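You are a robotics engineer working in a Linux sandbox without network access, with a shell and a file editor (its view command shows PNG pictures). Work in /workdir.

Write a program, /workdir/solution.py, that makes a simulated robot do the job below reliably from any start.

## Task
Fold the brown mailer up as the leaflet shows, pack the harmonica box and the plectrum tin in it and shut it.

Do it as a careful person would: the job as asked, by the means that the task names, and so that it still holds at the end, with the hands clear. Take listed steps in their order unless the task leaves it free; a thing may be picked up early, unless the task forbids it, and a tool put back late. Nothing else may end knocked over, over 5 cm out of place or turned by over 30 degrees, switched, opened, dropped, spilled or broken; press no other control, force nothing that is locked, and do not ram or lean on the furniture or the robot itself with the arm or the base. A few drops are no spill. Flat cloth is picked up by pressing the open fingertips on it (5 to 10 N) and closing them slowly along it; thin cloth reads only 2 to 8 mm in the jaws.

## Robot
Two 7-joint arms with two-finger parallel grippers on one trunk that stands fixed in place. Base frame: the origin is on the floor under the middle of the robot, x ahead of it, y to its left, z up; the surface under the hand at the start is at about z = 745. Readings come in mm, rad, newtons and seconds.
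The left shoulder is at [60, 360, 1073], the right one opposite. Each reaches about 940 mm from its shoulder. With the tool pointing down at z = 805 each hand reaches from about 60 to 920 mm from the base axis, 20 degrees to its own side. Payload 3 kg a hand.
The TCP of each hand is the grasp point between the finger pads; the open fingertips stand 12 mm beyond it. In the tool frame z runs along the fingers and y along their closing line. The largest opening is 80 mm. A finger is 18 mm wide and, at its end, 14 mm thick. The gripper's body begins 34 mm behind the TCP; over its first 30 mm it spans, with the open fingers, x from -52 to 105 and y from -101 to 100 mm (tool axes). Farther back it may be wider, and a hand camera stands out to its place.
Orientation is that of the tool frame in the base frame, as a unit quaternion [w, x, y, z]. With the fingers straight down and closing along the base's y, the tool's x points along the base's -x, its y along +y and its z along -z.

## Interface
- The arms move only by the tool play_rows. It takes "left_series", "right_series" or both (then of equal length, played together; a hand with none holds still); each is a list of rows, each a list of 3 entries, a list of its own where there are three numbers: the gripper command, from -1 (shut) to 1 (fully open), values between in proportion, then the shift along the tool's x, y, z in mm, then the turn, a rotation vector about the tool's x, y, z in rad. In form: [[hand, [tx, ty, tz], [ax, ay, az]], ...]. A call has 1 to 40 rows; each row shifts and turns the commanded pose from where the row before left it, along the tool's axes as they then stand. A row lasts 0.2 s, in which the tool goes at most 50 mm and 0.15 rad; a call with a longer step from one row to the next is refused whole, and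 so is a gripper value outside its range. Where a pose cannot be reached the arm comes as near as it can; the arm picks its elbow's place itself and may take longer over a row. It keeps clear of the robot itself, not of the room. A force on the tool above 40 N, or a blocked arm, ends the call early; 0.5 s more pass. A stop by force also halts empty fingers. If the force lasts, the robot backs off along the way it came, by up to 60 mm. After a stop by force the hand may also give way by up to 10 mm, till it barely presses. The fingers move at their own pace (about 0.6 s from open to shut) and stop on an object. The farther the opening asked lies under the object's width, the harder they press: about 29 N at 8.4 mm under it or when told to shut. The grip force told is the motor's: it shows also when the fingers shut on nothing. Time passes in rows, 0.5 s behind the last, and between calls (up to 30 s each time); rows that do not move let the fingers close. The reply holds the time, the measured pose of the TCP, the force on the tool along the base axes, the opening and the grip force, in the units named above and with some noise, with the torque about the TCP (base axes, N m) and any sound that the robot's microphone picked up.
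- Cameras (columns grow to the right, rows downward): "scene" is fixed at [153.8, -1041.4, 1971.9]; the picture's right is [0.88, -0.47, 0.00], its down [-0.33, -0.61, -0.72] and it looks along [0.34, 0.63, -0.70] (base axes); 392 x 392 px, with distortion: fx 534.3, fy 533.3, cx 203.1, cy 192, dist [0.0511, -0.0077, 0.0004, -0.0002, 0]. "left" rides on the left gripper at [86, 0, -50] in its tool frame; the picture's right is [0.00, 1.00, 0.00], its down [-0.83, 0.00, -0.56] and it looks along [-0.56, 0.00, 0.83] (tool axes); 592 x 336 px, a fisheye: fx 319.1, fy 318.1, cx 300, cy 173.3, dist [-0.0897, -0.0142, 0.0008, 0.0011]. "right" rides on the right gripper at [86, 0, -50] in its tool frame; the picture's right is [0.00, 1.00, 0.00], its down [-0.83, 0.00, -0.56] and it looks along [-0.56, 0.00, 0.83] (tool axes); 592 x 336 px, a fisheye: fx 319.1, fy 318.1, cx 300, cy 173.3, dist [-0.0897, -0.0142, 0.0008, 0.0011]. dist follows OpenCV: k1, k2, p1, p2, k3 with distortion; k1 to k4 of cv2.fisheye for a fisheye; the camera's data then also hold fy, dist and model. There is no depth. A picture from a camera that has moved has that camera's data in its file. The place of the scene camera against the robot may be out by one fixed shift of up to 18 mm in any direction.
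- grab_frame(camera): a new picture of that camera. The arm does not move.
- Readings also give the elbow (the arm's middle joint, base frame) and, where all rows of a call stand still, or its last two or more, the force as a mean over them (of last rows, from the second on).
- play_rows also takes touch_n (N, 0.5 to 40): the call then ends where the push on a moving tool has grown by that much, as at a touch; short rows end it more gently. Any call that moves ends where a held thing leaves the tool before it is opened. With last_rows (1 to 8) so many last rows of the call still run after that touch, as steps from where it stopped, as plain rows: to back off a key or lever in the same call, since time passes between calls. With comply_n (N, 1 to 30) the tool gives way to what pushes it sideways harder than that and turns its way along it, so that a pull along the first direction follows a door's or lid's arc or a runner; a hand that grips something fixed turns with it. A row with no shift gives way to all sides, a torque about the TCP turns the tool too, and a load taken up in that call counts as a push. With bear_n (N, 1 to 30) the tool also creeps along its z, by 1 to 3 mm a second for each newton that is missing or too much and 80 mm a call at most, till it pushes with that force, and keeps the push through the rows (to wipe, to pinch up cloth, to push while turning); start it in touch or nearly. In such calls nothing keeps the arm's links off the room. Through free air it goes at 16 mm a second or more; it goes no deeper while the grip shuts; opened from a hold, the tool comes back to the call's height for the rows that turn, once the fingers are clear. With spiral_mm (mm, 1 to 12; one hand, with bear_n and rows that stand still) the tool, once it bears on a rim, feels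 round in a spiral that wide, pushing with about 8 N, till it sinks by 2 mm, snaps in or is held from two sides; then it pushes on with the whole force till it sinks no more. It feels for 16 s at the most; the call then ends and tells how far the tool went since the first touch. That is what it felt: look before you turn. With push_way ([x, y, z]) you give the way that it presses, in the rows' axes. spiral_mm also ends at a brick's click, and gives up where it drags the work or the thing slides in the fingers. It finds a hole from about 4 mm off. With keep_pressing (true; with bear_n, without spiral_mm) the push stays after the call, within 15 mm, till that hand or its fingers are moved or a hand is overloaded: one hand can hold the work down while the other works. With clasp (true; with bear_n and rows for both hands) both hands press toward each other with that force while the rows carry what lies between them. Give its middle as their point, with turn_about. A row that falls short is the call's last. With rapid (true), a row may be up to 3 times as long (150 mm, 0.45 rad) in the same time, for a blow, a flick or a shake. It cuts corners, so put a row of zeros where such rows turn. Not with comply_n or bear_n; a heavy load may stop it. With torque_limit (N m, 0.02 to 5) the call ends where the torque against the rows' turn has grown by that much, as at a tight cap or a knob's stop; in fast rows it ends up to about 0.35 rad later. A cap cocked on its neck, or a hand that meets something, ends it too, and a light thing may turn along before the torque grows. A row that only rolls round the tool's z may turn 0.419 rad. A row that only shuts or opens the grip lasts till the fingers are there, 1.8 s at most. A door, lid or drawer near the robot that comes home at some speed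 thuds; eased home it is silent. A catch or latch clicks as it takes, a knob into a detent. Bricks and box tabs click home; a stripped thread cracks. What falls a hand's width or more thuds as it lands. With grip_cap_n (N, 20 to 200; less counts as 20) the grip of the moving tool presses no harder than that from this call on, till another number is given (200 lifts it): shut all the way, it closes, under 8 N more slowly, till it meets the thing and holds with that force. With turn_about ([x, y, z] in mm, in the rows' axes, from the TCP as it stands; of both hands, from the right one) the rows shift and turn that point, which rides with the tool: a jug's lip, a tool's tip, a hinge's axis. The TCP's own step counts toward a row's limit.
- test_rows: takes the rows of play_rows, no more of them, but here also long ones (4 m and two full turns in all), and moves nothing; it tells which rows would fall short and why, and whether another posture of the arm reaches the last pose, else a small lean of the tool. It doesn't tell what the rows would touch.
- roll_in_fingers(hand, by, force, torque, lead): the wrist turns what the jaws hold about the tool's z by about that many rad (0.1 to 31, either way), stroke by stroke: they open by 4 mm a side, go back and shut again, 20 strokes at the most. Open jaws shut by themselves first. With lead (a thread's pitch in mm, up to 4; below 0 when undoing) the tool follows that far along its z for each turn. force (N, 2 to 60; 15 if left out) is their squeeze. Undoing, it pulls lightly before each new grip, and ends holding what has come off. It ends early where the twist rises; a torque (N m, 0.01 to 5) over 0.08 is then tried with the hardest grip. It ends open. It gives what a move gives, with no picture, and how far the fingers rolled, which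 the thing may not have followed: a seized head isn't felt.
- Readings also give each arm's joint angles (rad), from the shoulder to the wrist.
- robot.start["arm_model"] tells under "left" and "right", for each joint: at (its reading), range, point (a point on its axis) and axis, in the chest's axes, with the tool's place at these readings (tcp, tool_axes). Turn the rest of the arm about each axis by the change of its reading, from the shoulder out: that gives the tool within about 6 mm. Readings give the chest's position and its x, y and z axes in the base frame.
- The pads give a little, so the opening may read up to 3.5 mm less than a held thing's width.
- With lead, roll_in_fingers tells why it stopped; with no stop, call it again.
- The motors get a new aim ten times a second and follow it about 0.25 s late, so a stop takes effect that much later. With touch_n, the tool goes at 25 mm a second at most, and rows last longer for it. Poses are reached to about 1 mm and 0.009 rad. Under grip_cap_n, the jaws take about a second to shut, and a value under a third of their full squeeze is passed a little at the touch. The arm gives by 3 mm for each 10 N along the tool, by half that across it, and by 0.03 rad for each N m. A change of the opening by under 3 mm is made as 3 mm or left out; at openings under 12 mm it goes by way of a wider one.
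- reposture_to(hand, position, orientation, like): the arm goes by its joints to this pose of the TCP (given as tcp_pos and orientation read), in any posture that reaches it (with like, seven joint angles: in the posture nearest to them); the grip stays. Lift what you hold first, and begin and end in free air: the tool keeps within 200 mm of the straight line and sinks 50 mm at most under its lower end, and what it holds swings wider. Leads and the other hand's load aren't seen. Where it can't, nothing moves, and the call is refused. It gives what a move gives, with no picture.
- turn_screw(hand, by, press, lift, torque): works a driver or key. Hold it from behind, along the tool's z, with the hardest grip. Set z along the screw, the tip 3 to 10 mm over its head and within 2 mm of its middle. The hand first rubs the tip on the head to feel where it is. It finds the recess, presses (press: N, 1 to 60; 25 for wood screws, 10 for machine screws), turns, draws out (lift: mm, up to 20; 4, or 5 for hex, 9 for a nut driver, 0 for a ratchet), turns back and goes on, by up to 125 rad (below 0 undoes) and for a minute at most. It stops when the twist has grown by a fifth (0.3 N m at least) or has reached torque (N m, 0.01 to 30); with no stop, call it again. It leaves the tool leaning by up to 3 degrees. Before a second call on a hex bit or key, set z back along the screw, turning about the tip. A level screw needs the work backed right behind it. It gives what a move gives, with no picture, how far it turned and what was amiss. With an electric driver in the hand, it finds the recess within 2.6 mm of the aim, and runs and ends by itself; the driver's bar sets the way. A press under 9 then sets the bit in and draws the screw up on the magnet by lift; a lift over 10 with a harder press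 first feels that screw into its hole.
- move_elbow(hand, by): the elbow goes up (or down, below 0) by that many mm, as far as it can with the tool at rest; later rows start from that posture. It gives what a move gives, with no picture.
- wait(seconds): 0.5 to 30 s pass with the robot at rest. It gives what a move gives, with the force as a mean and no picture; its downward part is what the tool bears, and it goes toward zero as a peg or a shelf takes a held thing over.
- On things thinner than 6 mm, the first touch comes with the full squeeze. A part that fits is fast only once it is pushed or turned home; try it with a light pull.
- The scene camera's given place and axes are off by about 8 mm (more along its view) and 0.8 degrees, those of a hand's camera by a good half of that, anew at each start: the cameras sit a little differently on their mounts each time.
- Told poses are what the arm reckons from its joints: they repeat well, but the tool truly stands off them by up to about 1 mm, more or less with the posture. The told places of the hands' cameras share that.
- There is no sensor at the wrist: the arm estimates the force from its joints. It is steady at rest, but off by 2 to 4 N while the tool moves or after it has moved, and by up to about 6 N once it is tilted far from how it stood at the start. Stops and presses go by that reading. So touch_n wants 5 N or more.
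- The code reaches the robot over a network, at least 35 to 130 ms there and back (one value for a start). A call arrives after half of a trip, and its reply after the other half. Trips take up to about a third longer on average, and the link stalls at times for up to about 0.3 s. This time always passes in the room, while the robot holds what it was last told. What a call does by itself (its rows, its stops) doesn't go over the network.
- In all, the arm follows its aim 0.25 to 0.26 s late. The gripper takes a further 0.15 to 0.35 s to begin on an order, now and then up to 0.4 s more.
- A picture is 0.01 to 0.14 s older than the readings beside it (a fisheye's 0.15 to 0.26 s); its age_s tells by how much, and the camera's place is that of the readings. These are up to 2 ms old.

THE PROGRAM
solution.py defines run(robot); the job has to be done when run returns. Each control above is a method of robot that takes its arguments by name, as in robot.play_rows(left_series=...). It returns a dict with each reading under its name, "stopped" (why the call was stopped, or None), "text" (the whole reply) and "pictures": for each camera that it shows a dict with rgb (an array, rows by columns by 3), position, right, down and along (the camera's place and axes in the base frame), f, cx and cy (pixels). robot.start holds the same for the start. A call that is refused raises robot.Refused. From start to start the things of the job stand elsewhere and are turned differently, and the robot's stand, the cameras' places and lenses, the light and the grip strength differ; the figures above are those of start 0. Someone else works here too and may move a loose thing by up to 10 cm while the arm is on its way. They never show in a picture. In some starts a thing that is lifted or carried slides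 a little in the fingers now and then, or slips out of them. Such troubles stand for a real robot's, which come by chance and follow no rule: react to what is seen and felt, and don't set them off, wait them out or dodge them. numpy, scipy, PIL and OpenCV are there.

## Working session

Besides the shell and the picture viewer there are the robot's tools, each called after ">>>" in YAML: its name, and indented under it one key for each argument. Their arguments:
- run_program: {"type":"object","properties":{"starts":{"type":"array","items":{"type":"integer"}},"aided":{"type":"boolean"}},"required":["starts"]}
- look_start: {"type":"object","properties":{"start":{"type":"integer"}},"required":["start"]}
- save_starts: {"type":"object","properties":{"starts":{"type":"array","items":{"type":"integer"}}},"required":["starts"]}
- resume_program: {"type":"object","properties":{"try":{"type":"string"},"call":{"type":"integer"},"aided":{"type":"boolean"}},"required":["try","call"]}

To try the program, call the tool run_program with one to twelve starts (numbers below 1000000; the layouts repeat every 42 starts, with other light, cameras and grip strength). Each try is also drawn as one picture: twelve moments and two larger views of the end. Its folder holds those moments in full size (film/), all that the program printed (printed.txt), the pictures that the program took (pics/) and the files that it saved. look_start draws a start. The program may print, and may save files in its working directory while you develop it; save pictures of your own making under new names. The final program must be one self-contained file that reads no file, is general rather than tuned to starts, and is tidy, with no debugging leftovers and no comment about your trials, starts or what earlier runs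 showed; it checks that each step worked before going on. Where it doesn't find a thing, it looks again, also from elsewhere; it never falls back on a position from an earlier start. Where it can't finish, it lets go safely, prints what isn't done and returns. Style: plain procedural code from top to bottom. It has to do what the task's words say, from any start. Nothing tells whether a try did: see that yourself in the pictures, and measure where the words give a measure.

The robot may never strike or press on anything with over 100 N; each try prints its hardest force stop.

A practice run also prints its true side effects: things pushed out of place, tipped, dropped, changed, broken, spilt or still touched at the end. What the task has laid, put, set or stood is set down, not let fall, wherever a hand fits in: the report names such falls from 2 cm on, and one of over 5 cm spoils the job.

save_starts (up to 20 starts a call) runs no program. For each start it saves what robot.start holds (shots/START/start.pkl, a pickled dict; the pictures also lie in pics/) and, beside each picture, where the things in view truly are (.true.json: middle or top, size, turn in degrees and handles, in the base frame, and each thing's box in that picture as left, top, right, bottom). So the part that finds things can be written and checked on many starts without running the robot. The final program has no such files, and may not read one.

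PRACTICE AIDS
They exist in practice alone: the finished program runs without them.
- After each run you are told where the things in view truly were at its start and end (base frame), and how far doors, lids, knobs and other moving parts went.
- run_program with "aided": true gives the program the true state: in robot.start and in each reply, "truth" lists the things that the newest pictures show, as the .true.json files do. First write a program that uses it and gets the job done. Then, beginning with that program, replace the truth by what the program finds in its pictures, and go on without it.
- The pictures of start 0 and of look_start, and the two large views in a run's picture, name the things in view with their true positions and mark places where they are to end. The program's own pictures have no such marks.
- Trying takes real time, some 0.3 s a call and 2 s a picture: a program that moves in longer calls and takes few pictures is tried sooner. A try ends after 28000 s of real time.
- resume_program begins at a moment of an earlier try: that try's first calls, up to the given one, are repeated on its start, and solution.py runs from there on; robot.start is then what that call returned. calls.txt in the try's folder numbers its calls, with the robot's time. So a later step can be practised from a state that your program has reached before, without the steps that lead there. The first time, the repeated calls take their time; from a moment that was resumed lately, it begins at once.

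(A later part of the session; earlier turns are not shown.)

>>> run_program:
  starts: [26,3,41]
  aided: true

```text
start 26: the program ran to its end; ended at 240 s after 108 calls; force stops 1, the hardest at 40 N; side effects: band mailer left inner is still touched; picture: runs/076_start26/film.png
truly, at the start (base frame, mm): brown mailer middle [427.0, 162.0, 746.0], turned -104.0 degrees; harmonica box middle [588.0, 331.0, 756.0], turned 180.0 degrees; brown mailer inside top [431.0, 161.0, 748.0], turned -104.0 degrees; plectrum tin middle [655.0, -123.0, 754.0], turned -106.0 degrees; brown mailer right back ear middle [485.0, 35.0, 746.0], turned to 0.0 degrees (shut 90.0, open 0.0); brown mailer right inner wall middle [383.0, -22.0, 746.0], turned to 0.0 degrees (shut 90.0, open 0.0); brown mailer right wall top middle [391.0, 11.0, 746.0], turned to 0.0 degrees (shut 90.0, open 0.0); brown mailer right lid wing middle [573.0, 24.0, 746.0], turned to 0.0 degrees (shut 90.0, open 0.0); brown mailer right outer wall middle [399.0, 45.0, 746.0], turned to -0.0 degrees (shut 90.0, open 0.0); brown mailer left inner wall middle [471.0, 346.0, 746.0], turned to 0.0 degrees (shut 90.0, open 0.0); brown mailer left wall top middle [463.0, 313.0, 746.0], turned to 0.0 degrees (shut 90.0, open 0.0); brown mailer back wall middle [512.0, 141.0, 746.0], turned to -0.0 degrees (shut 90.0, open 0.0); brown mailer left outer wall middle [455.0, 279.0, 746.0], turned to -0.0 degrees (shut 90.0, open 0.0); brown mailer lid middle [596.0, 121.0, 746.0], turned to -0.0 degrees (shut 90.0, open 0.0); brown mailer right front ear middle [317.0, 75.0, 746.0], turned to -0.0 degrees (shut 90.0, open 0.0); brown mailer left back ear middle [537.0, 249.0, 746.0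], turned to 0.0 degrees (shut 90.0, open 0.0)
truly, at the end (base frame, mm): brown mailer middle [483.0, 46.0, 747.0], turned -87.0 degrees; harmonica box middle [624.0, 330.0, 756.0], turned 90.0 degrees; brown mailer inside top [487.0, 46.0, 748.0], turned -87.0 degrees; plectrum tin middle [632.0, -248.0, 754.0], turned -90.0 degrees; brown mailer left inner wall middle [473.0, 235.0, 746.0], turned to 0.1 degrees (shut 90.0, open 0.0); brown mailer left wall top middle [475.0, 200.0, 746.0], turned to -0.1 degrees (shut 90.0, open 0.0); brown mailer left outer wall middle [477.0, 166.0, 747.0], turned to 0.0 degrees (shut 90.0, open 0.0); brown mailer left front ear middle [406.0, 152.0, 773.0], turned to -0.7 degrees (shut 90.0, open 0.0); brown mailer left back ear middle [547.0, 159.0, 774.0], turned to -0.8 degrees (shut 90.0, open 0.0); brown mailer left lid wing middle [584.0, 152.0, 854.0], turned to 0.0 degrees (shut 90.0, open 0.0); brown mailer front wall middle [411.0, 42.0, 774.0], turned to 60.6 degrees (shut 90.0, open 0.0); brown mailer back wall middle [553.0, 50.0, 775.0], turned to 64.4 degrees (shut 90.0, open 0.0); brown mailer right lid wing middle [595.0, -49.0, 854.0], turned to 0.0 degrees (shut 90.0, open 0.0); brown mailer lid middle [589.0, 51.0, 853.0], turned to 1.1 degrees (shut 90.0, open 0.0); brown mailer right front ear middle [418.0, -68.0, 773.0], turned to 0.0 degrees (shut 90.0, open 0.0); brown mailer right inner wall middle [493.0, -143.0, 747.0], turned to -0.0 degrees (shut 90.0, open 0.0)
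truly, parts that move: brown mailer right back ear turns from 90 (shut) to 0 (open) degrees: 0 at the start, -0.8 to 0 on the way, -0.8 at the end; brown mailer right inner wall turns from 90 (shut) to 0 (open) degrees: 0 at the start, 0 to 0 on the way, -0 at the end; brown mailer right wall top turns from 90 (shut) to 0 (open) degrees: 0 at the start, 0 to 0 on the way, -0 at the end; brown mailer right lid wing turns from 90 (shut) to 0 (open) degrees: 0 at the start, 0 to 0 on the way, 0 at the end; brown mailer right outer wall turns from 90 (shut) to 0 (open) degrees: -0 at the start, -0 to 0.3 on the way, 0.1 at the end; brown mailer left inner wall turns from 90 (shut) to 0 (open) degrees: 0 at the start, 0 to 5 on the way, 0.1 at the end; brown mailer left wall top turns from 90 (shut) to 0 (open) degrees: 0 at the start, -0.2 to 3.8 on the way, -0.1 at the end; brown mailer back wall turns from 90 (shut) to 0 (open) degrees: -0 at the start, -3.2 to 135 on the way, 64.4 at the end

start 3: the program ran to its end; ended at 227 s after 112 calls; force stops 2, the hardest at 40 N; side effects: band mailer left inner is still touched; picture: runs/076_start3/film.png
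truly, at the start (base frame, mm): brown mailer middle [449.0, 72.0, 746.0], turned -65.0 degrees; harmonica box middle [575.0, 368.0, 756.0], turned -69.0 degrees; brown mailer inside top [453.0, 74.0, 748.0], turned -65.0 degrees; plectrum tin middle [693.0, -99.0, 754.0], turned -31.0 degrees; brown mailer left lid wing middle [564.0, 237.0, 746.0], turned to 0.0 degrees (shut 90.0, open 0.0); brown mailer left back ear middle [481.0, 209.0, 746.0], turned to 0.0 degrees (shut 90.0, open 0.0); brown mailer lid middle [607.0, 147.0, 746.0], turned to -0.0 degrees (shut 90.0, open 0.0); brown mailer tuck flap middle [682.0, 182.0, 746.0], turned to -0.0 degrees (shut 90.0, open 0.0); brown mailer left wall top middle [383.0, 212.0, 746.0], turned to 0.0 degrees (shut 90.0, open 0.0); brown mailer left inner wall middle [368.0, 243.0, 746.0], turned to 0.0 degrees (shut 90.0, open 0.0); brown mailer back wall middle [529.0, 110.0, 746.0], turned to -0.0 degrees (shut 90.0, open 0.0); brown mailer left outer wall middle [398.0, 181.0, 746.0], turned to -0.0 degrees (shut 90.0, open 0.0); brown mailer right inner wall middle [530.0, -99.0, 746.0], turned to 0.0 degrees (shut 90.0, open 0.0); brown mailer right wall top middle [515.0, -68.0, 746.0], turned to 0.0 degrees (shut 90.0, open 0.0); brown mailer right lid wing middle [650.0, 56.0, 746.0], turned to 0.0 degrees (shut 90.0, open 0.0); brown mailer left front ear middle [324.0, 135.0, 746.0], turned to -0.0 degrees (shut 90.0, open 0.0)
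truly, at the end (base frame, mm): brown mailer middle [460.0, 102.0, 747.0], turned -90.0 degrees; harmonica box middle [624.0, 363.0, 756.0], turned -90.0 degrees; brown mailer inside top [464.0, 102.0, 748.0], turned -90.0 degrees; plectrum tin middle [633.0, -187.0, 754.0], turned 89.0 degrees; brown mailer left inner wall middle [460.0, 291.0, 746.0], turned to 0.1 degrees (shut 90.0, open 0.0); brown mailer left wall top middle [460.0, 257.0, 746.0], turned to -0.1 degrees (shut 90.0, open 0.0); brown mailer left outer wall middle [460.0, 222.0, 747.0], turned to 0.0 degrees (shut 90.0, open 0.0); brown mailer left back ear middle [530.0, 213.0, 774.0], turned to -0.7 degrees (shut 90.0, open 0.0); brown mailer left front ear middle [389.0, 212.0, 773.0], turned to 0.0 degrees (shut 90.0, open 0.0); brown mailer left lid wing middle [567.0, 203.0, 853.0], turned to 0.0 degrees (shut 90.0, open 0.0); brown mailer back wall middle [531.0, 103.0, 775.0], turned to 64.2 degrees (shut 90.0, open 0.0); brown mailer front wall middle [389.0, 102.0, 774.0], turned to 62.1 degrees (shut 90.0, open 0.0); brown mailer right lid wing middle [568.0, 2.0, 854.0], turned to 0.0 degrees (shut 90.0, open 0.0); brown mailer lid middle [567.0, 103.0, 853.0], turned to 1.1 degrees (shut 90.0, open 0.0); brown mailer right front ear middle [390.0, -8.0, 773.0], turned to 0.0 degrees (shut 90.0, open 0.0); brown mailer right inner wall middle [461.0, -87.0, 747.0], turned to -0.1 degrees (shut 90.0, open 0.0)
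truly, parts that move: brown mailer left lid wing turns from 90 (shut) to 0 (open) degrees: 0 at the start, 0 to 0.1 on the way, 0 at the end; brown mailer left back ear turns from 90 (shut) to 0 (open) degrees: 0 at the start, -0.7 to 0.4 on the way, -0.7 at the end; brown mailer lid turns from 90 (shut) to 0 (open) degrees: -0 at the start, -3.2 to 10 on the way, 1.1 at the end; brown mailer tuck flap turns from 90 (shut) to 0 (open) degrees: -0 at the start, -0.3 to 1.4 on the way, 1.3 at the end; brown mailer left wall top turns from 90 (shut) to 0 (open) degrees: 0 at the start, -0.1 to 0.8 on the way, -0.1 at the end; brown mailer left inner wall turns from 90 (shut) to 0 (open) degrees: 0 at the start, 0 to 1.4 on the way, 0.1 at the end; brown mailer back wall turns from 90 (shut) to 0 (open) degrees: -0 at the start, -4.5 to 134.9 on the way, 64.2 at the end; brown mailer left outer wall turns from 90 (shut) to 0 (open) degrees: -0 at the start, -2.2 to 0.1 on the way, 0 at the end

start 41: the program ran to its end; ended at 193 s after 89 calls; force stops 0; side effects: band mailer left inner is still touched; picture: runs/076_start41/film.png
truly, at the start (base frame, mm): brown mailer middle [454.0, -133.0, 746.0], turned -98.0 degrees; harmonica box middle [606.0, 133.0, 756.0], turned 47.0 degrees; brown mailer inside top [458.0, -134.0, 748.0], turned -98.0 degrees; plectrum tin middle [629.0, -355.0, 754.0], turned 94.0 degrees; brown mailer right inner wall middle [428.0, -321.0, 746.0], turned to 0.0 degrees (shut 90.0, open 0.0); brown mailer right wall top middle [433.0, -287.0, 746.0], turned to 0.0 degrees (shut 90.0, open 0.0); brown mailer right outer wall middle [438.0, -252.0, 746.0], turned to -0.0 degrees (shut 90.0, open 0.0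); brown mailer right back ear middle [525.0, -254.0, 746.0], turned to 0.0 degrees (shut 90.0, open 0.0); reel table middle [465.0, -520.0, 752.0], turned -90.0 degrees; reel nut middle [390.0, -505.0, 752.0], turned -90.0 degrees; brown mailer left inner wall middle [481.0, 54.0, 746.0], turned to 0.0 degrees (shut 90.0, open 0.0); brown mailer right lid wing middle [613.0, -257.0, 746.0], turned to 0.0 degrees (shut 90.0, open 0.0); brown mailer left wall top middle [476.0, 20.0, 746.0], turned to 0.0 degrees (shut 90.0, open 0.0); brown mailer right front ear middle [353.0, -230.0, 746.0], turned to -0.0 degrees (shut 90.0, open 0.0); brown mailer left outer wall middle [471.0, -15.0, 746.0], turned to -0.0 degrees (shut 90.0, open 0.0); brown mailer left back ear middle [555.0, -37.0, 746.0], turned to 0.0 degrees (shut 90.0, open 0.0)
truly, at the end (base frame, mm): brown mailer middle [470.0, -23.0, 747.0], turned -87.0 degrees; harmonica box middle [624.0, 188.0, 756.0], turned -90.0 degrees; brown mailer inside top [474.0, -23.0, 748.0], turned -87.0 degrees; plectrum tin middle [629.0, -355.0, 754.0], turned 94.0 degrees; brown mailer left inner wall middle [461.0, 166.0, 746.0], turned to 0.1 degrees (shut 90.0, open 0.0); brown mailer left wall top middle [463.0, 132.0, 746.0], turned to -0.1 degrees (shut 90.0, open 0.0); brown mailer left outer wall middle [464.0, 97.0, 747.0], turned to 0.0 degrees (shut 90.0, open 0.0); brown mailer left back ear middle [535.0, 91.0, 773.0], turned to -0.6 degrees (shut 90.0, open 0.0); brown mailer left front ear middle [394.0, 84.0, 773.0], turned to -0.1 degrees (shut 90.0, open 0.0); brown mailer left lid wing middle [573.0, 83.0, 853.0], turned to 0.0 degrees (shut 90.0, open 0.0); brown mailer back wall middle [541.0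, -19.0, 775.0], turned to 64.0 degrees (shut 90.0, open 0.0); brown mailer front wall middle [399.0, -26.0, 774.0], turned to 61.3 degrees (shut 90.0, open 0.0); brown mailer right lid wing middle [583.0, -118.0, 853.0], turned to -0.0 degrees (shut 90.0, open 0.0); brown mailer lid middle [577.0, -17.0, 853.0], turned to 1.1 degrees (shut 90.0, open 0.0); brown mailer right front ear middle [405.0, -136.0, 773.0], turned to -0.0 degrees (shut 90.0, open 0.0); brown mailer right inner wall middle [480.0, -212.0, 747.0], turned to -0.1 degrees (shut 90.0, open 0.0)
truly, parts that move: brown mailer right inner wall turns from 90 (shut) to 0 (open) degrees: 0 at the start, -0.1 to 0 on the way, -0.1 at the end; brown mailer right wall top turns from 90 (shut) to 0 (open) degrees: 0 at the start, 0 to 0.1 on the way, -0 at the end; brown mailer right outer wall turns from 90 (shut) to 0 (open) degrees: -0 at the start, -0.1 to 0.7 on the way, 0.3 at the end; brown mailer right back ear turns from 90 (shut) to 0 (open) degrees: 0 at the start, -0.7 to 0.1 on the way, -0.7 at the end; brown mailer left inner wall turns from 90 (shut) to 0 (open) degrees: 0 at the start, 0 to 4.8 on the way, 0.1 at the end; brown mailer right lid wing turns from 90 (shut) to 0 (open) degrees: 0 at the start, 0 to 0 on the way, -0 at the end; brown mailer left wall top turns from 90 (shut) to 0 (open) degrees: 0 at the start, -0.2 to 4.5 on the way, -0.1 at the end; brown mailer right front ear turns from 90 (shut) to 0 (open) degrees: -0 at the start, -0 to -0 on the way, -0 at the end
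```

```bash
cd /workdir && for d in runs/076_start26 runs/076_start3 runs/076_start41; do echo "== $d"; grep -n '!!.*limit' $d/log.txt | cut -c1-120; awk '/fold_front_wall/{f=1} f' $d/log.txt | cut -c1-150 | head -24; done
```

```text
== runs/076_start26
29:   !! call 77 ['stopped in row 1 (right hand): the force on the tool passed its limit at 40 N ']
81 174s fold_front_wall |l F-5,4,18 e-3,3,6 M-7,23,1 y4 t0
      seen ok 0.01 1.6,-2.6,-0.1 F 32/33; tip -0/0
84 178s   .
87 188s   .
88 191s   . |r F-1,2,7 e-1,0,4 w8.6 > F=43 M0,-4,0 y0 t0
89 194s   . |r w2.9 > F=88
90 196s   . |r w2.9 > F=124
91 199s   . |r w2.9 > F=63 B=22 M-1,3,1 y0 t0
96 208s   hold_flap |l F0,-2,14 e0,0,4 |r w2.9 M-1,3,1 y0 t0
99 215s   leave_card |l F0,-2,14 e0,0,4 > F=61 M-1,3,1 y0 t0
100 218s   . |l F1,-2,14 e0,0,4 M-1,3,1 y0 t0
100 218s fold_front_wall |l F1,-2,14 e0,0,4 M-1,3,1 y0 t0
      seen ok 0.00 2.3,-2.8,0.1 F 61/61; tip -1/0
106 236s fold_back_wall |l F0,-2,14 e0,0,4 > B=64
      seen ok 0.01 2.6,-2.3,0.2 B 61/64
== runs/076_start3
16:   !! call 40 ['stopped in row 9 (left hand): the force on the tool passed its limit at 40 N ']
21:   !! call 64 ['stopped in row 5 (left hand): the force on the tool passed its limit at 40 N ']
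87 171s fold_front_wall |l F-1,-3,14 e0,0,5
      seen ok 0.01 1.3,-0.5,0.1 F 47/46; tip -0/0
90 175s   .
93 185s   .
94 187s   . |r F0,3,9 e-1,1,3 w3.5 > F=58 M-1,-5,0 y0 t0
95 189s   . |r w2.7 > F=88
96 191s   . |r w2.7 > F=123
97 193s   . |r w2.7 > F=63
100 200s   hold_flap |l F2,0,15 e0,0,6 |r w2.7
103 206s   leave_card |l F2,0,16 e0,0,6
104 208s   . |l F1,-1,16 e0,0,6
104 208s fold_front_wall |l F1,-1,16 e0,0,6
      seen ok 0.01 0.8,-0.5,0.5 F 63/62; tip -0/0
110 224s fold_back_wall |l F1,0,15 e0,0,6 > B=64
      seen ok 0.00 0.9,-0.9,0.5 B 63/64
== runs/076_start41
64 135s fold_front_wall |l F-6,1,14 e-2,2,6 M-6,11,1 y1 t0
      seen ok 0.01 2.1,-1.0,0.7 F 33/32; tip 1/0
67 139s   .
70 148s   .
71 152s   . |r F0,3,9 e0,1,3 w8.0 > F=45 M-2,-5,0 y0 t0
72 154s   . |r w2.8 > F=87 M-3,1,3 y0 t2
73 156s   . |r w2.8 > F=122
74 158s   . |r w2.8 > F=62 M-3,1,2 y0 t2
77 165s   hold_flap |l F-3,-3,15 e0,0,6 |r w2.8 > lo=-3 M-3,0,3 y0 t0
80 171s   leave_card |l F-3,-3,15 e0,0,6 M-3,0,1 y0 t0
81 173s   . |l F-3,-3,15 e0,0,6 M-3,0,1 y0 t0
81 173s fold_front_wall |l F-3,-3,15 e0,0,6 M-3,0,1 y0 t0
      seen ok 0.00 1.2,-0.9,0.1 F 61/61; tip 1/0
87 190s fold_back_wall |l F-3,-3,15 e0,0,6 |r F3,7,2 > B=64 lo=0
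      seen ok 0.00 0.2,-0.1,0.1 B 62/64
```

```bash
cd /workdir && ./mk final && awk 'length>120' solution.py; python3 -m pyflakes solution.py 2>&1 | head; cp solution.py final_077.py; rm -rf p_077; cp -r p p_077; wc -l solution.py
```

```text
python3.13: No module named pyflakes
1687 solution.py
```

>>> run_program:
  starts: [810062,627858,501835,416760,346092,251601,340155,116877,794742,417426,727005,685583]

```text
start 810062: the program ran to its end; ended at 741 s after 339 calls; force stops 0; side effects: none; picture: runs/077_start810062/film.png
truly, at the start (base frame, mm): brown mailer middle [504.0, 62.0, 746.0], turned -71.0 degrees; harmonica box middle [646.0, 308.0, 756.0], turned -148.0 degrees; brown mailer inside top [508.0, 63.0, 748.0], turned -71.0 degrees; plectrum tin middle [567.0, -215.0, 754.0], turned 69.0 degrees; brown mailer left lid wing middle [638.0, 213.0, 746.0], turned to 0.0 degrees (shut 90.0, open 0.0); brown mailer left back ear middle [552.0, 194.0, 746.0], turned to 0.0 degrees (shut 90.0, open 0.0); brown mailer left inner wall middle [444.0, 241.0, 746.0], turned to 0.0 degrees (shut 90.0, open 0.0); brown mailer left wall top middle [455.0, 209.0, 746.0], turned to 0.0 degrees (shut 90.0, open 0.0); brown mailer left outer wall middle [466.0, 176.0, 746.0], turned to -0.0 degrees (shut 90.0, open 0.0); brown mailer right inner wall middle [565.0, -117.0, 746.0], turned to 0.0 degrees (shut 90.0, open 0.0); brown mailer lid middle [670.0, 118.0, 746.0], turned to -0.0 degrees (shut 90.0, open 0.0); brown mailer right wall top middle [554.0, -85.0, 746.0], turned to 0.0 degrees (shut 90.0, open 0.0); brown mailer back wall middle [588.0, 90.0, 746.0], turned to -0.0 degrees (shut 90.0, open 0.0); brown mailer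 right outer wall middle [543.0, -52.0, 746.0], turned to -0.0 degrees (shut 90.0, open 0.0); brown mailer tuck flap middle [748.0, 144.0, 746.0], turned to -0.0 degrees (shut 90.0, open 0.0); brown mailer right front ear middle [457.0, -70.0, 746.0], turned to -0.0 degrees (shut 90.0, open 0.0)
truly, at the end (base frame, mm): brown mailer left wall top middle [482.0, 92.0, 810.0], turned to 89.1 degrees (shut 90.0, open 0.0); brown mailer right wall top middle [486.0, -78.0, 810.0], turned to 87.7 degrees (shut 90.0, open 0.0); brown mailer left lid wing middle [482.0, 82.0, 786.0], turned to 94.2 degrees (shut 90.0, open 0.0); brown mailer left outer wall middle [481.0, 95.0, 778.0], turned to 89.6 degrees (shut 90.0, open 0.0); brown mailer right lid wing middle [486.0, -68.0, 786.0], turned to 93.8 degrees (shut 90.0, open 0.0); brown mailer left inner wall middle [482.0, 88.0, 779.0], turned to 90.2 degrees (shut 90.0, open 0.0); brown mailer right outer wall middle [486.0, -82.0, 778.0], turned to 89.6 degrees (shut 90.0, open 0.0); brown mailer right inner wall middle [486.0, -74.0, 779.0], turned to 91.6 degrees (shut 90.0, open 0.0); brown mailer lid middle [484.0, 7.0, 809.0], turned to 89.2 degrees (shut 90.0, open 0.0); brown mailer tuck flap middle [430.0, 6.0, 781.0], turned to 90.4 degrees (shut 90.0, open 0.0); brown mailer front wall middle [427.0, 6.0, 778.0], turned to 89.2 degrees (shut 90.0, open 0.0); brown mailer back wall middle [540.0, 8.0, 778.0], turned to 91.0 degrees (shut 90.0, open 0.0); reel nut middle [490.0, -405.0, 752.0], turned -90.0 degrees; reel table middle [565.0, -420.0, 752.0], turned -90.0 degrees; playback head middle [440.0, -485.0, 765.0], turned -90.0 degrees; roller cap middle [510.0, -500.0, 751.0], turned -90.0 degrees
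truly, parts that move: brown mailer left lid wing turns from 90 (shut) to 0 (open) degrees: 0 at the start, 0 to 172 on the way, 94.2 at the end; brown mailer left back ear turns from 90 (shut) to 0 (open) degrees: 0 at the start, -0.7 to 172 on the way, 89.5 at the end; brown mailer left inner wall turns from 90 (shut) to 0 (open) degrees: 0 at the start, -0.8 to 109.3 on the way, 90.2 at the end; brown mailer left wall top turns from 90 (shut) to 0 (open) degrees: 0 at the start, -1 to 99.1 on the way, 89.1 at the end; brown mailer left outer wall turns from 90 (shut) to 0 (open) degrees: -0 at the start, -3.3 to 90.5 on the way, 89.6 at the end; brown mailer right inner wall turns from 90 (shut) to 0 (open) degrees: 0 at the start, -0.7 to 112.1 on the way, 91.6 at the end; brown mailer lid turns from 90 (shut) to 0 (open) degrees: -0 at the start, -105.5 to 89.2 on the way, 89.2 at the end; brown mailer right wall top turns from 90 (shut) to 0 (open) degrees: 0 at the start, -0.9 to 90.9 on the way, 87.7 at the end
The mailer is folded, packed and shut.

start 627858: the program ran to its end; ended at 716 s after 327 calls; force stops 0; side effects: none; picture: runs/077_start627858/film.png
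truly, at the start (base frame, mm): brown mailer middle [597.0, 1.0, 746.0], turned -113.0 degrees; harmonica box middle [751.0, 208.0, 756.0], turned 95.0 degrees; brown mailer inside top [601.0, -1.0, 748.0], turned -113.0 degrees; plectrum tin middle [632.0, -303.0, 754.0], turned 176.0 degrees; brown mailer right inner wall middle [525.0, -174.0, 746.0], turned to 0.0 degrees (shut 90.0, open 0.0); brown mailer right wall top middle [538.0, -142.0, 746.0], turned to 0.0 degrees (shut 90.0, open 0.0); brown mailer right back ear middle [635.0, -134.0, 746.0], turned to 0.0 degrees (shut 90.0, open 0.0); brown mailer right outer wall middle [551.0, -110.0, 746.0], turned to -0.0 degrees (shut 90.0, open 0.0); brown mailer right lid wing middle [720.0, -159.0, 746.0], turned to 0.0 degrees (shut 90.0, open 0.0); brown mailer right front ear middle [475.0, -68.0, 746.0], turned to -0.0 degrees (shut 90.0, open 0.0); brown mailer back wall middle [679.0, -33.0, 746.0], turned to -0.0 degrees (shut 90.0, open 0.0); reel nut middle [540.0, -455.0, 752.0], turned -90.0 degrees; brown mailer lid middle [758.0, -66.0, 746.0], turned to -0.0 degrees (shut 90.0, open 0.0); reel table middle [615.0, -470.0, 752.0], turned -90.0 degrees; brown mailer tuck flap middle [835.0, -98.0, 746.0], turned to -0.0 degrees (shut 90.0, open 0.0); brown mailer front wall middle [516.0, 34.0, 746.0], turned to 0.0 degrees (shut 90.0, open 0.0)
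truly, at the end (base frame, mm): brown mailer left wall top middle [528.0, 91.0, 810.0], turned to 88.9 degrees (shut 90.0, open 0.0); brown mailer right wall top middle [523.0, -79.0, 810.0], turned to 87.5 degrees (shut 90.0, open 0.0); brown mailer left lid wing middle [529.0, 81.0, 786.0], turned to 94.8 degrees (shut 90.0, open 0.0); brown mailer left outer wall middle [528.0, 94.0, 778.0], turned to 89.6 degrees (shut 90.0, open 0.0); brown mailer right lid wing middle [525.0, -70.0, 786.0], turned to 93.8 degrees (shut 90.0, open 0.0); brown mailer right outer wall middle [523.0, -83.0, 778.0], turned to 89.6 degrees (shut 90.0, open 0.0); brown mailer left inner wall middle [528.0, 87.0, 779.0], turned to 90.4 degrees (shut 90.0, open 0.0); brown mailer right inner wall middle [523.0, -76.0, 779.0], turned to 91.8 degrees (shut 90.0, open 0.0); brown mailer lid middle [527.0, 6.0, 809.0], turned to 90.5 degrees (shut 90.0, open 0.0); brown mailer tuck flap middle [472.0, 7.0, 780.0], turned to 89.0 degrees (shut 90.0, open 0.0); brown mailer front wall middle [469.0, 7.0, 778.0], turned to 89.4 degrees (shut 90.0, open 0.0); brown mailer back wall middle [582.0, 4.0, 778.0], turned to 90.2 degrees (shut 90.0, open 0.0); reel nut middle [540.0, -455.0, 752.0], turned -90.0 degrees; reel table middle [615.0, -470.0, 752.0], turned -90.0 degrees; playback head middle [490.0, -535.0, 765.0], turned -90.0 degrees
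truly, parts that move: brown mailer right inner wall turns from 90 (shut) to 0 (open) degrees: 0 at the start, -0.8 to 115.1 on the way, 91.8 at the end; brown mailer right wall top turns from 90 (shut) to 0 (open) degrees: 0 at the start, -1 to 91.3 on the way, 87.5 at the end; brown mailer right back ear turns from 90 (shut) to 0 (open) degrees: 0 at the start, -0.7 to 169.6 on the way, 89.5 at the end; brown mailer right outer wall turns from 90 (shut) to 0 (open) degrees: -0 at the start, -2.5 to 90.4 on the way, 89.6 at the end; brown mailer right lid wing turns from 90 (shut) to 0 (open) degrees: 0 at the start, 0 to 172 on the way, 93.8 at the end; brown mailer right front ear turns from 90 (shut) to 0 (open) degrees: -0 at the start, -0 to 153.8 on the way, 89.5 at the end; brown mailer back wall turns from 90 (shut) to 0 (open) degrees: -0 at the start, -3.3 to 134.8 on the way, 90.2 at the end; brown mailer lid turns from 90 (shut) to 0 (open) degrees: -0 at the start, -105.1 to 90.5 on the way, 90.5 at the end
The mailer is folded, packed and shut.

start 501835: the program ran to its end; ended at 717 s after 329 calls; force stops 0; side effects: none; picture: runs/077_start501835/film.png
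truly, at the start (base frame, mm): brown mailer middle [562.0, 29.0, 746.0], turned -130.0 degrees; harmonica box middle [719.0, 230.0, 756.0], turned -55.0 degrees; brown mailer inside top [565.0, 26.0, 748.0], turned -130.0 degrees; plectrum tin middle [716.0, -249.0, 754.0], turned 143.0 degrees; brown mailer right back ear middle [558.0, -111.0, 746.0], turned to 0.0 degrees (shut 90.0, open 0.0); brown mailer right lid wing middle [632.0, -160.0, 746.0], turned to 0.0 degrees (shut 90.0, open 0.0); brown mailer right wall top middle [463.0, -90.0, 746.0], turned to 0.0 degrees (shut 90.0, open 0.0); brown mailer right inner wall middle [441.0, -116.0, 746.0], turned to 0.0 degrees (shut 90.0, open 0.0); brown mailer right outer wall middle [485.0, -63.0, 746.0], turned to -0.0 degrees (shut 90.0, open 0.0); brown mailer back wall middle [630.0, -28.0, 746.0], turned to -0.0 degrees (shut 90.0, open 0.0); brown mailer lid middle [696.0, -83.0, 746.0], turned to -0.0 degrees (shut 90.0, open 0.0); brown mailer left front ear middle [567.0, 169.0, 746.0], turned to -0.0 degrees (shut 90.0, open 0.0); brown mailer tuck flap middle [759.0, -137.0, 746.0], turned to -0.0 degrees (shut 90.0, open 0.0); reel nut middle [540.0, -405.0, 752.0], turned -90.0 degrees; brown mailer right front ear middle [425.0, 0.0, 746.0], turned to -0.0 degrees (shut 90.0, open 0.0); brown mailer front wall middle [495.0, 85.0, 746.0], turned to 0.0 degrees (shut 90.0, open 0.0)
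truly, at the end (base frame, mm): brown mailer left wall top middle [520.0, 95.0, 810.0], turned to 88.2 degrees (shut 90.0, open 0.0); brown mailer right wall top middle [519.0, -76.0, 810.0], turned to 88.1 degrees (shut 90.0, open 0.0); brown mailer left lid wing middle [520.0, 85.0, 786.0], turned to 93.3 degrees (shut 90.0, open 0.0); brown mailer left outer wall middle [520.0, 98.0, 778.0], turned to 89.6 degrees (shut 90.0, open 0.0); brown mailer right lid wing middle [519.0, -66.0, 786.0], turned to 93.2 degrees (shut 90.0, open 0.0); brown mailer left inner wall middle [520.0, 91.0, 779.0], turned to 91.2 degrees (shut 90.0, open 0.0); brown mailer right outer wall middle [519.0, -79.0, 778.0], turned to 89.6 degrees (shut 90.0, open 0.0); brown mailer right inner wall middle [519.0, -72.0, 779.0], turned to 91.2 degrees (shut 90.0, open 0.0); brown mailer lid middle [520.0, 9.0, 809.0], turned to 89.3 degrees (shut 90.0, open 0.0); brown mailer tuck flap middle [465.0, 10.0, 781.0], turned to 90.3 degrees (shut 90.0, open 0.0); brown mailer front wall middle [462.0, 10.0, 778.0], turned to 89.2 degrees (shut 90.0, open 0.0); brown mailer back wall middle [575.0, 9.0, 778.0], turned to 91.1 degrees (shut 90.0, open 0.0); reel nut middle [540.0, -405.0, 752.0], turned -90.0 degrees; reel table middle [615.0, -420.0, 752.0], turned -90.0 degrees; playback head middle [490.0, -485.0, 765.0], turned -90.0 degrees; roller cap middle [560.0, -500.0, 751.0], turned -90.0 degrees
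truly, parts that move: brown mailer right back ear turns from 90 (shut) to 0 (open) degrees: 0 at the start, -0.8 to 169.8 on the way, 89.5 at the end; brown mailer right lid wing turns from 90 (shut) to 0 (open) degrees: 0 at the start, 0 to 172 on the way, 93.2 at the end; brown mailer right wall top turns from 90 (shut) to 0 (open) degrees: 0 at the start, -0.9 to 92.8 on the way, 88.1 at the end; brown mailer right inner wall turns from 90 (shut) to 0 (open) degrees: 0 at the start, -0.6 to 110.4 on the way, 91.2 at the end; brown mailer right outer wall turns from 90 (shut) to 0 (open) degrees: -0 at the start, -2.8 to 90.5 on the way, 89.6 at the end; brown mailer back wall turns from 90 (shut) to 0 (open) degrees: -0 at the start, -3.3 to 135 on the way, 91.1 at the end; brown mailer lid turns from 90 (shut) to 0 (open) degrees: -0 at the start, -105 to 89.3 on the way, 89.3 at the end; brown mailer left front ear turns from 90 (shut) to 0 (open) degrees: -0 at the start, -0 to 153.8 on the way, 89.5 at the end
The mailer is folded, packed and shut.

start 416760: the program ran to its end; ended at 698 s after 303 calls; force stops 0; side effects: none; picture: runs/077_start416760/film.png
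truly, at the start (base frame, mm): brown mailer middle [592.0, -18.0, 746.0], turned -88.0 degrees; harmonica box middle [811.0, 325.0, 756.0], turned 17.0 degrees; brown mailer inside top [596.0, -18.0, 748.0], turned -88.0 degrees; plectrum tin middle [762.0, -229.0, 754.0], turned 130.0 degrees; brown mailer left inner wall middle [584.0, 171.0, 746.0], turned to 0.0 degrees (shut 90.0, open 0.0); brown mailer left wall top middle [586.0, 137.0, 746.0], turned to 0.0 degrees (shut 90.0, open 0.0); brown mailer right inner wall middle [600.0, -207.0, 746.0], turned to 0.0 degrees (shut 90.0, open 0.0); brown mailer right wall top middle [598.0, -173.0, 746.0], turned to 0.0 degrees (shut 90.0, open 0.0); brown mailer left outer wall middle [587.0, 102.0, 746.0], turned to -0.0 degrees (shut 90.0, open 0.0); brown mailer right outer wall middle [597.0, -138.0, 746.0], turned to -0.0 degrees (shut 90.0, open 0.0); brown mailer left back ear middle [674.0, 95.0, 746.0], turned to 0.0 degrees (shut 90.0, open 0.0); reel nut middle [540.0, -355.0, 752.0], turned -90.0 degrees; brown mailer right front ear middle [510.0, -131.0, 746.0], turned to -0.0 degrees (shut 90.0, open 0.0); reel table middle [615.0, -370.0, 752.0], turned -90.0 degrees; brown mailer left front ear middle [501.0, 88.0, 746.0], turned to -0.0 degrees (shut 90.0, open 0.0); brown mailer right back ear middle [683.0, -124.0, 746.0], turned to 0.0 degrees (shut 90.0, open 0.0)
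truly, at the end (base frame, mm): brown mailer left wall top middle [521.0, 126.0, 810.0], turned to 88.7 degrees (shut 90.0, open 0.0); brown mailer right wall top middle [527.0, -44.0, 810.0], turned to 87.8 degrees (shut 90.0, open 0.0); brown mailer left lid wing middle [522.0, 116.0, 786.0], turned to 93.6 degrees (shut 90.0, open 0.0); brown mailer left outer wall middle [521.0, 129.0, 778.0], turned to 89.6 degrees (shut 90.0, open 0.0); brown mailer right lid wing middle [527.0, -34.0, 786.0], turned to 95.2 degrees (shut 90.0, open 0.0); brown mailer left inner wall middle [521.0, 122.0, 779.0], turned to 90.7 degrees (shut 90.0, open 0.0); brown mailer right outer wall middle [527.0, -48.0, 778.0], turned to 89.6 degrees (shut 90.0, open 0.0); brown mailer right inner wall middle [527.0, -41.0, 779.0], turned to 91.6 degrees (shut 90.0, open 0.0); brown mailer lid middle [525.0, 41.0, 809.0], turned to 89.5 degrees (shut 90.0, open 0.0); brown mailer tuck flap middle [470.0, 39.0, 780.0], turned to 90.1 degrees (shut 90.0, open 0.0); brown mailer front wall middle [467.0, 39.0, 778.0], turned to 89.1 degrees (shut 90.0, open 0.0); brown mailer back wall middle [580.0, 43.0, 778.0], turned to 91.1 degrees (shut 90.0, open 0.0); reel nut middle [540.0, -355.0, 752.0], turned -90.0 degrees; reel table middle [615.0, -370.0, 752.0], turned -90.0 degrees; playback head middle [490.0, -435.0, 765.0], turned -90.0 degrees; roller cap middle [560.0, -450.0, 751.0], turned -90.0 degrees
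truly, parts that move: brown mailer left inner wall turns from 90 (shut) to 0 (open) degrees: 0 at the start, 0 to 108.2 on the way, 90.7 at the end; brown mailer left wall top turns from 90 (shut) to 0 (open) degrees: 0 at the start, -0.1 to 99.1 on the way, 88.7 at the end; brown mailer right inner wall turns from 90 (shut) to 0 (open) degrees: 0 at the start, 0 to 108.5 on the way, 91.6 at the end; brown mailer right wall top turns from 90 (shut) to 0 (open) degrees: 0 at the start, -0.1 to 96.1 on the way, 87.8 at the end; brown mailer left outer wall turns from 90 (shut) to 0 (open) degrees: -0 at the start, -2.9 to 90.5 on the way, 89.6 at the end; brown mailer right outer wall turns from 90 (shut) to 0 (open) degrees: -0 at the start, -0.6 to 90.5 on the way, 89.6 at the end; brown mailer left back ear turns from 90 (shut) to 0 (open) degrees: 0 at the start, -0.7 to 172 on the way, 89.5 at the end; brown mailer right front ear turns from 90 (shut) to 0 (open) degrees: -0 at the start, -0 to 152.2 on the way, 89.5 at the end
The mailer is folded, packed and shut.

start 346092: the program ran to its end; ended at 492 s after 211 calls; force stops 0; side effects: none; picture: runs/077_start346092/film.png
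truly, at the start (base frame, mm): brown mailer middle [510.0, 62.0, 746.0], turned -74.0 degrees; harmonica box middle [712.0, 370.0, 756.0], turned -117.0 degrees; brown mailer inside top [514.0, 63.0, 748.0], turned -74.0 degrees; plectrum tin middle [675.0, -204.0, 754.0], turned 63.0 degrees; brown mailer left inner wall middle [458.0, 244.0, 746.0], turned to 0.0 degrees (shut 90.0, open 0.0); brown mailer right inner wall middle [562.0, -120.0, 746.0], turned to 0.0 degrees (shut 90.0, open 0.0); brown mailer left wall top middle [468.0, 211.0, 746.0], turned to 0.0 degrees (shut 90.0, open 0.0); brown mailer left outer wall middle [477.0, 178.0, 746.0], turned to -0.0 degrees (shut 90.0, open 0.0); brown mailer right wall top middle [553.0, -87.0, 746.0], turned to 0.0 degrees (shut 90.0, open 0.0); brown mailer left back ear middle [563.0, 192.0, 746.0], turned to 0.0 degrees (shut 90.0, open 0.0); brown mailer right outer wall middle [543.0, -53.0, 746.0], turned to -0.0 degrees (shut 90.0, open 0.0); brown mailer left front ear middle [397.0, 144.0, 746.0], turned to -0.0 degrees (shut 90.0, open 0.0); brown mailer right front ear middle [457.0, -67.0, 746.0], turned to -0.0 degrees (shut 90.0, open 0.0); brown mailer right back ear middle [624.0, -20.0, 746.0], turned to 0.0 degrees (shut 90.0, open 0.0); reel table middle [565.0, -370.0, 752.0], turned -90.0 degrees; reel nut middle [490.0, -355.0, 752.0], turned -90.0 degrees
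truly, at the end (base frame, mm): brown mailer middle [487.0, 47.0, 746.0], turned -88.0 degrees; harmonica box middle [712.0, 370.0, 756.0], turned -117.0 degrees; brown mailer inside top [491.0, 47.0, 748.0], turned -88.0 degrees; plectrum tin middle [652.0, -236.0, 754.0], turned 90.0 degrees; brown mailer right wall top middle [489.0, -38.0, 810.0], turned to 88.0 degrees (shut 90.0, open 0.0); brown mailer right lid wing middle [548.0, -52.0, 865.0], turned to 0.0 degrees (shut 90.0, open 0.0); brown mailer right outer wall middle [490.0, -41.0, 778.0], turned to 89.6 degrees (shut 90.0, open 0.0); brown mailer right inner wall middle [489.0, -34.0, 779.0], turned to 91.4 degrees (shut 90.0, open 0.0); brown mailer front wall middle [430.0, 45.0, 778.0], turned to 89.6 degrees (shut 90.0, open 0.0); brown mailer lid middle [545.0, 49.0, 864.0], turned to -0.2 degrees (shut 90.0, open 0.0); brown mailer tuck flap middle [545.0, 49.0, 947.0], turned to 1.2 degrees (shut 90.0, open 0.0); brown mailer back wall middle [544.0, 49.0, 778.0], turned to 89.4 degrees (shut 90.0, open 0.0); brown mailer left front ear middle [452.0, 136.0, 777.0], turned to 77.6 degrees (shut 90.0, open 0.0); brown mailer left lid wing middle [542.0, 149.0, 865.0], turned to -0.9 degrees (shut 90.0, open 0.0); brown mailer left back ear middle [516.0, 134.0, 777.0], turned to 86.6 degrees (shut 90.0, open 0.0); brown mailer left outer wall middle [484.0, 167.0, 747.0], turned to 0.1 degrees (shut 90.0, open 0.0)
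truly, parts that move: brown mailer left inner wall turns from 90 (shut) to 0 (open) degrees: 0 at the start, 0 to 1.5 on the way, 0 at the end; brown mailer right inner wall turns from 90 (shut) to 0 (open) degrees: 0 at the start, -0.7 to 107.3 on the way, 91.4 at the end; brown mailer left wall top turns from 90 (shut) to 0 (open) degrees: 0 at the start, -0.1 to 0.9 on the way, -0.1 at the end; brown mailer left outer wall turns from 90 (shut) to 0 (open) degrees: -0 at the start, -2.3 to 14.7 on the way, 0.1 at the end; brown mailer right wall top turns from 90 (shut) to 0 (open) degrees: 0 at the start, -1 to 92.5 on the way, 88 at the end; brown mailer left back ear turns from 90 (shut) to 0 (open) degrees: 0 at the start, -0.7 to 172 on the way, 86.6 at the end; brown mailer right outer wall turns from 90 (shut) to 0 (open) degrees: -0 at the start, -3 to 90.5 on the way, 89.6 at the end; brown mailer left front ear turns from 90 (shut) to 0 (open) degrees: -0 at the start, -0 to 152.6 on the way, 77.6 at the end
Stopped: the tabs of the left inner wall do not click home. Not done: folding the side walls; folding the lid's flaps; packing the plectrum tin; packing the harmonica box; shutting the mailer.

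start 251601: the program ran to its end; ended at 755 s after 345 calls; force stops 0; side effects: none; picture: runs/077_start251601/film.png
truly, at the start (base frame, mm): brown mailer middle [416.0, -54.0, 746.0], turned -99.0 degrees; harmonica box middle [602.0, 163.0, 756.0], turned -46.0 degrees; brown mailer inside top [420.0, -55.0, 748.0], turned -99.0 degrees; plectrum tin middle [521.0, -366.0, 754.0], turned -107.0 degrees; brown mailer left inner wall middle [446.0, 133.0, 746.0], turned to 0.0 degrees (shut 90.0, open 0.0); brown mailer left wall top middle [441.0, 99.0, 746.0], turned to 0.0 degrees (shut 90.0, open 0.0); brown mailer left outer wall middle [435.0, 64.0, 746.0], turned to -0.0 degrees (shut 90.0, open 0.0); brown mailer right lid wing middle [573.0, -181.0, 746.0], turned to 0.0 degrees (shut 90.0, open 0.0); brown mailer left back ear middle [519.0, 41.0, 746.0], turned to 0.0 degrees (shut 90.0, open 0.0); brown mailer right back ear middle [484.0, -176.0, 746.0], turned to 0.0 degrees (shut 90.0, open 0.0); brown mailer left lid wing middle [605.0, 17.0, 746.0], turned to 0.0 degrees (shut 90.0, open 0.0); brown mailer left front ear middle [348.0, 68.0, 746.0], turned to -0.0 degrees (shut 90.0, open 0.0); brown mailer right inner wall middle [386.0, -241.0, 746.0], turned to 0.0 degrees (shut 90.0, open 0.0); brown mailer right wall top middle [391.0, -207.0, 746.0], turned to 0.0 degrees (shut 90.0, open 0.0); reel table middle [465.0, -520.0, 752.0], turned -90.0 degrees; brown mailer right outer wall middle [397.0, -172.0, 746.0], turned to -0.0 degrees (shut 90.0, open 0.0)
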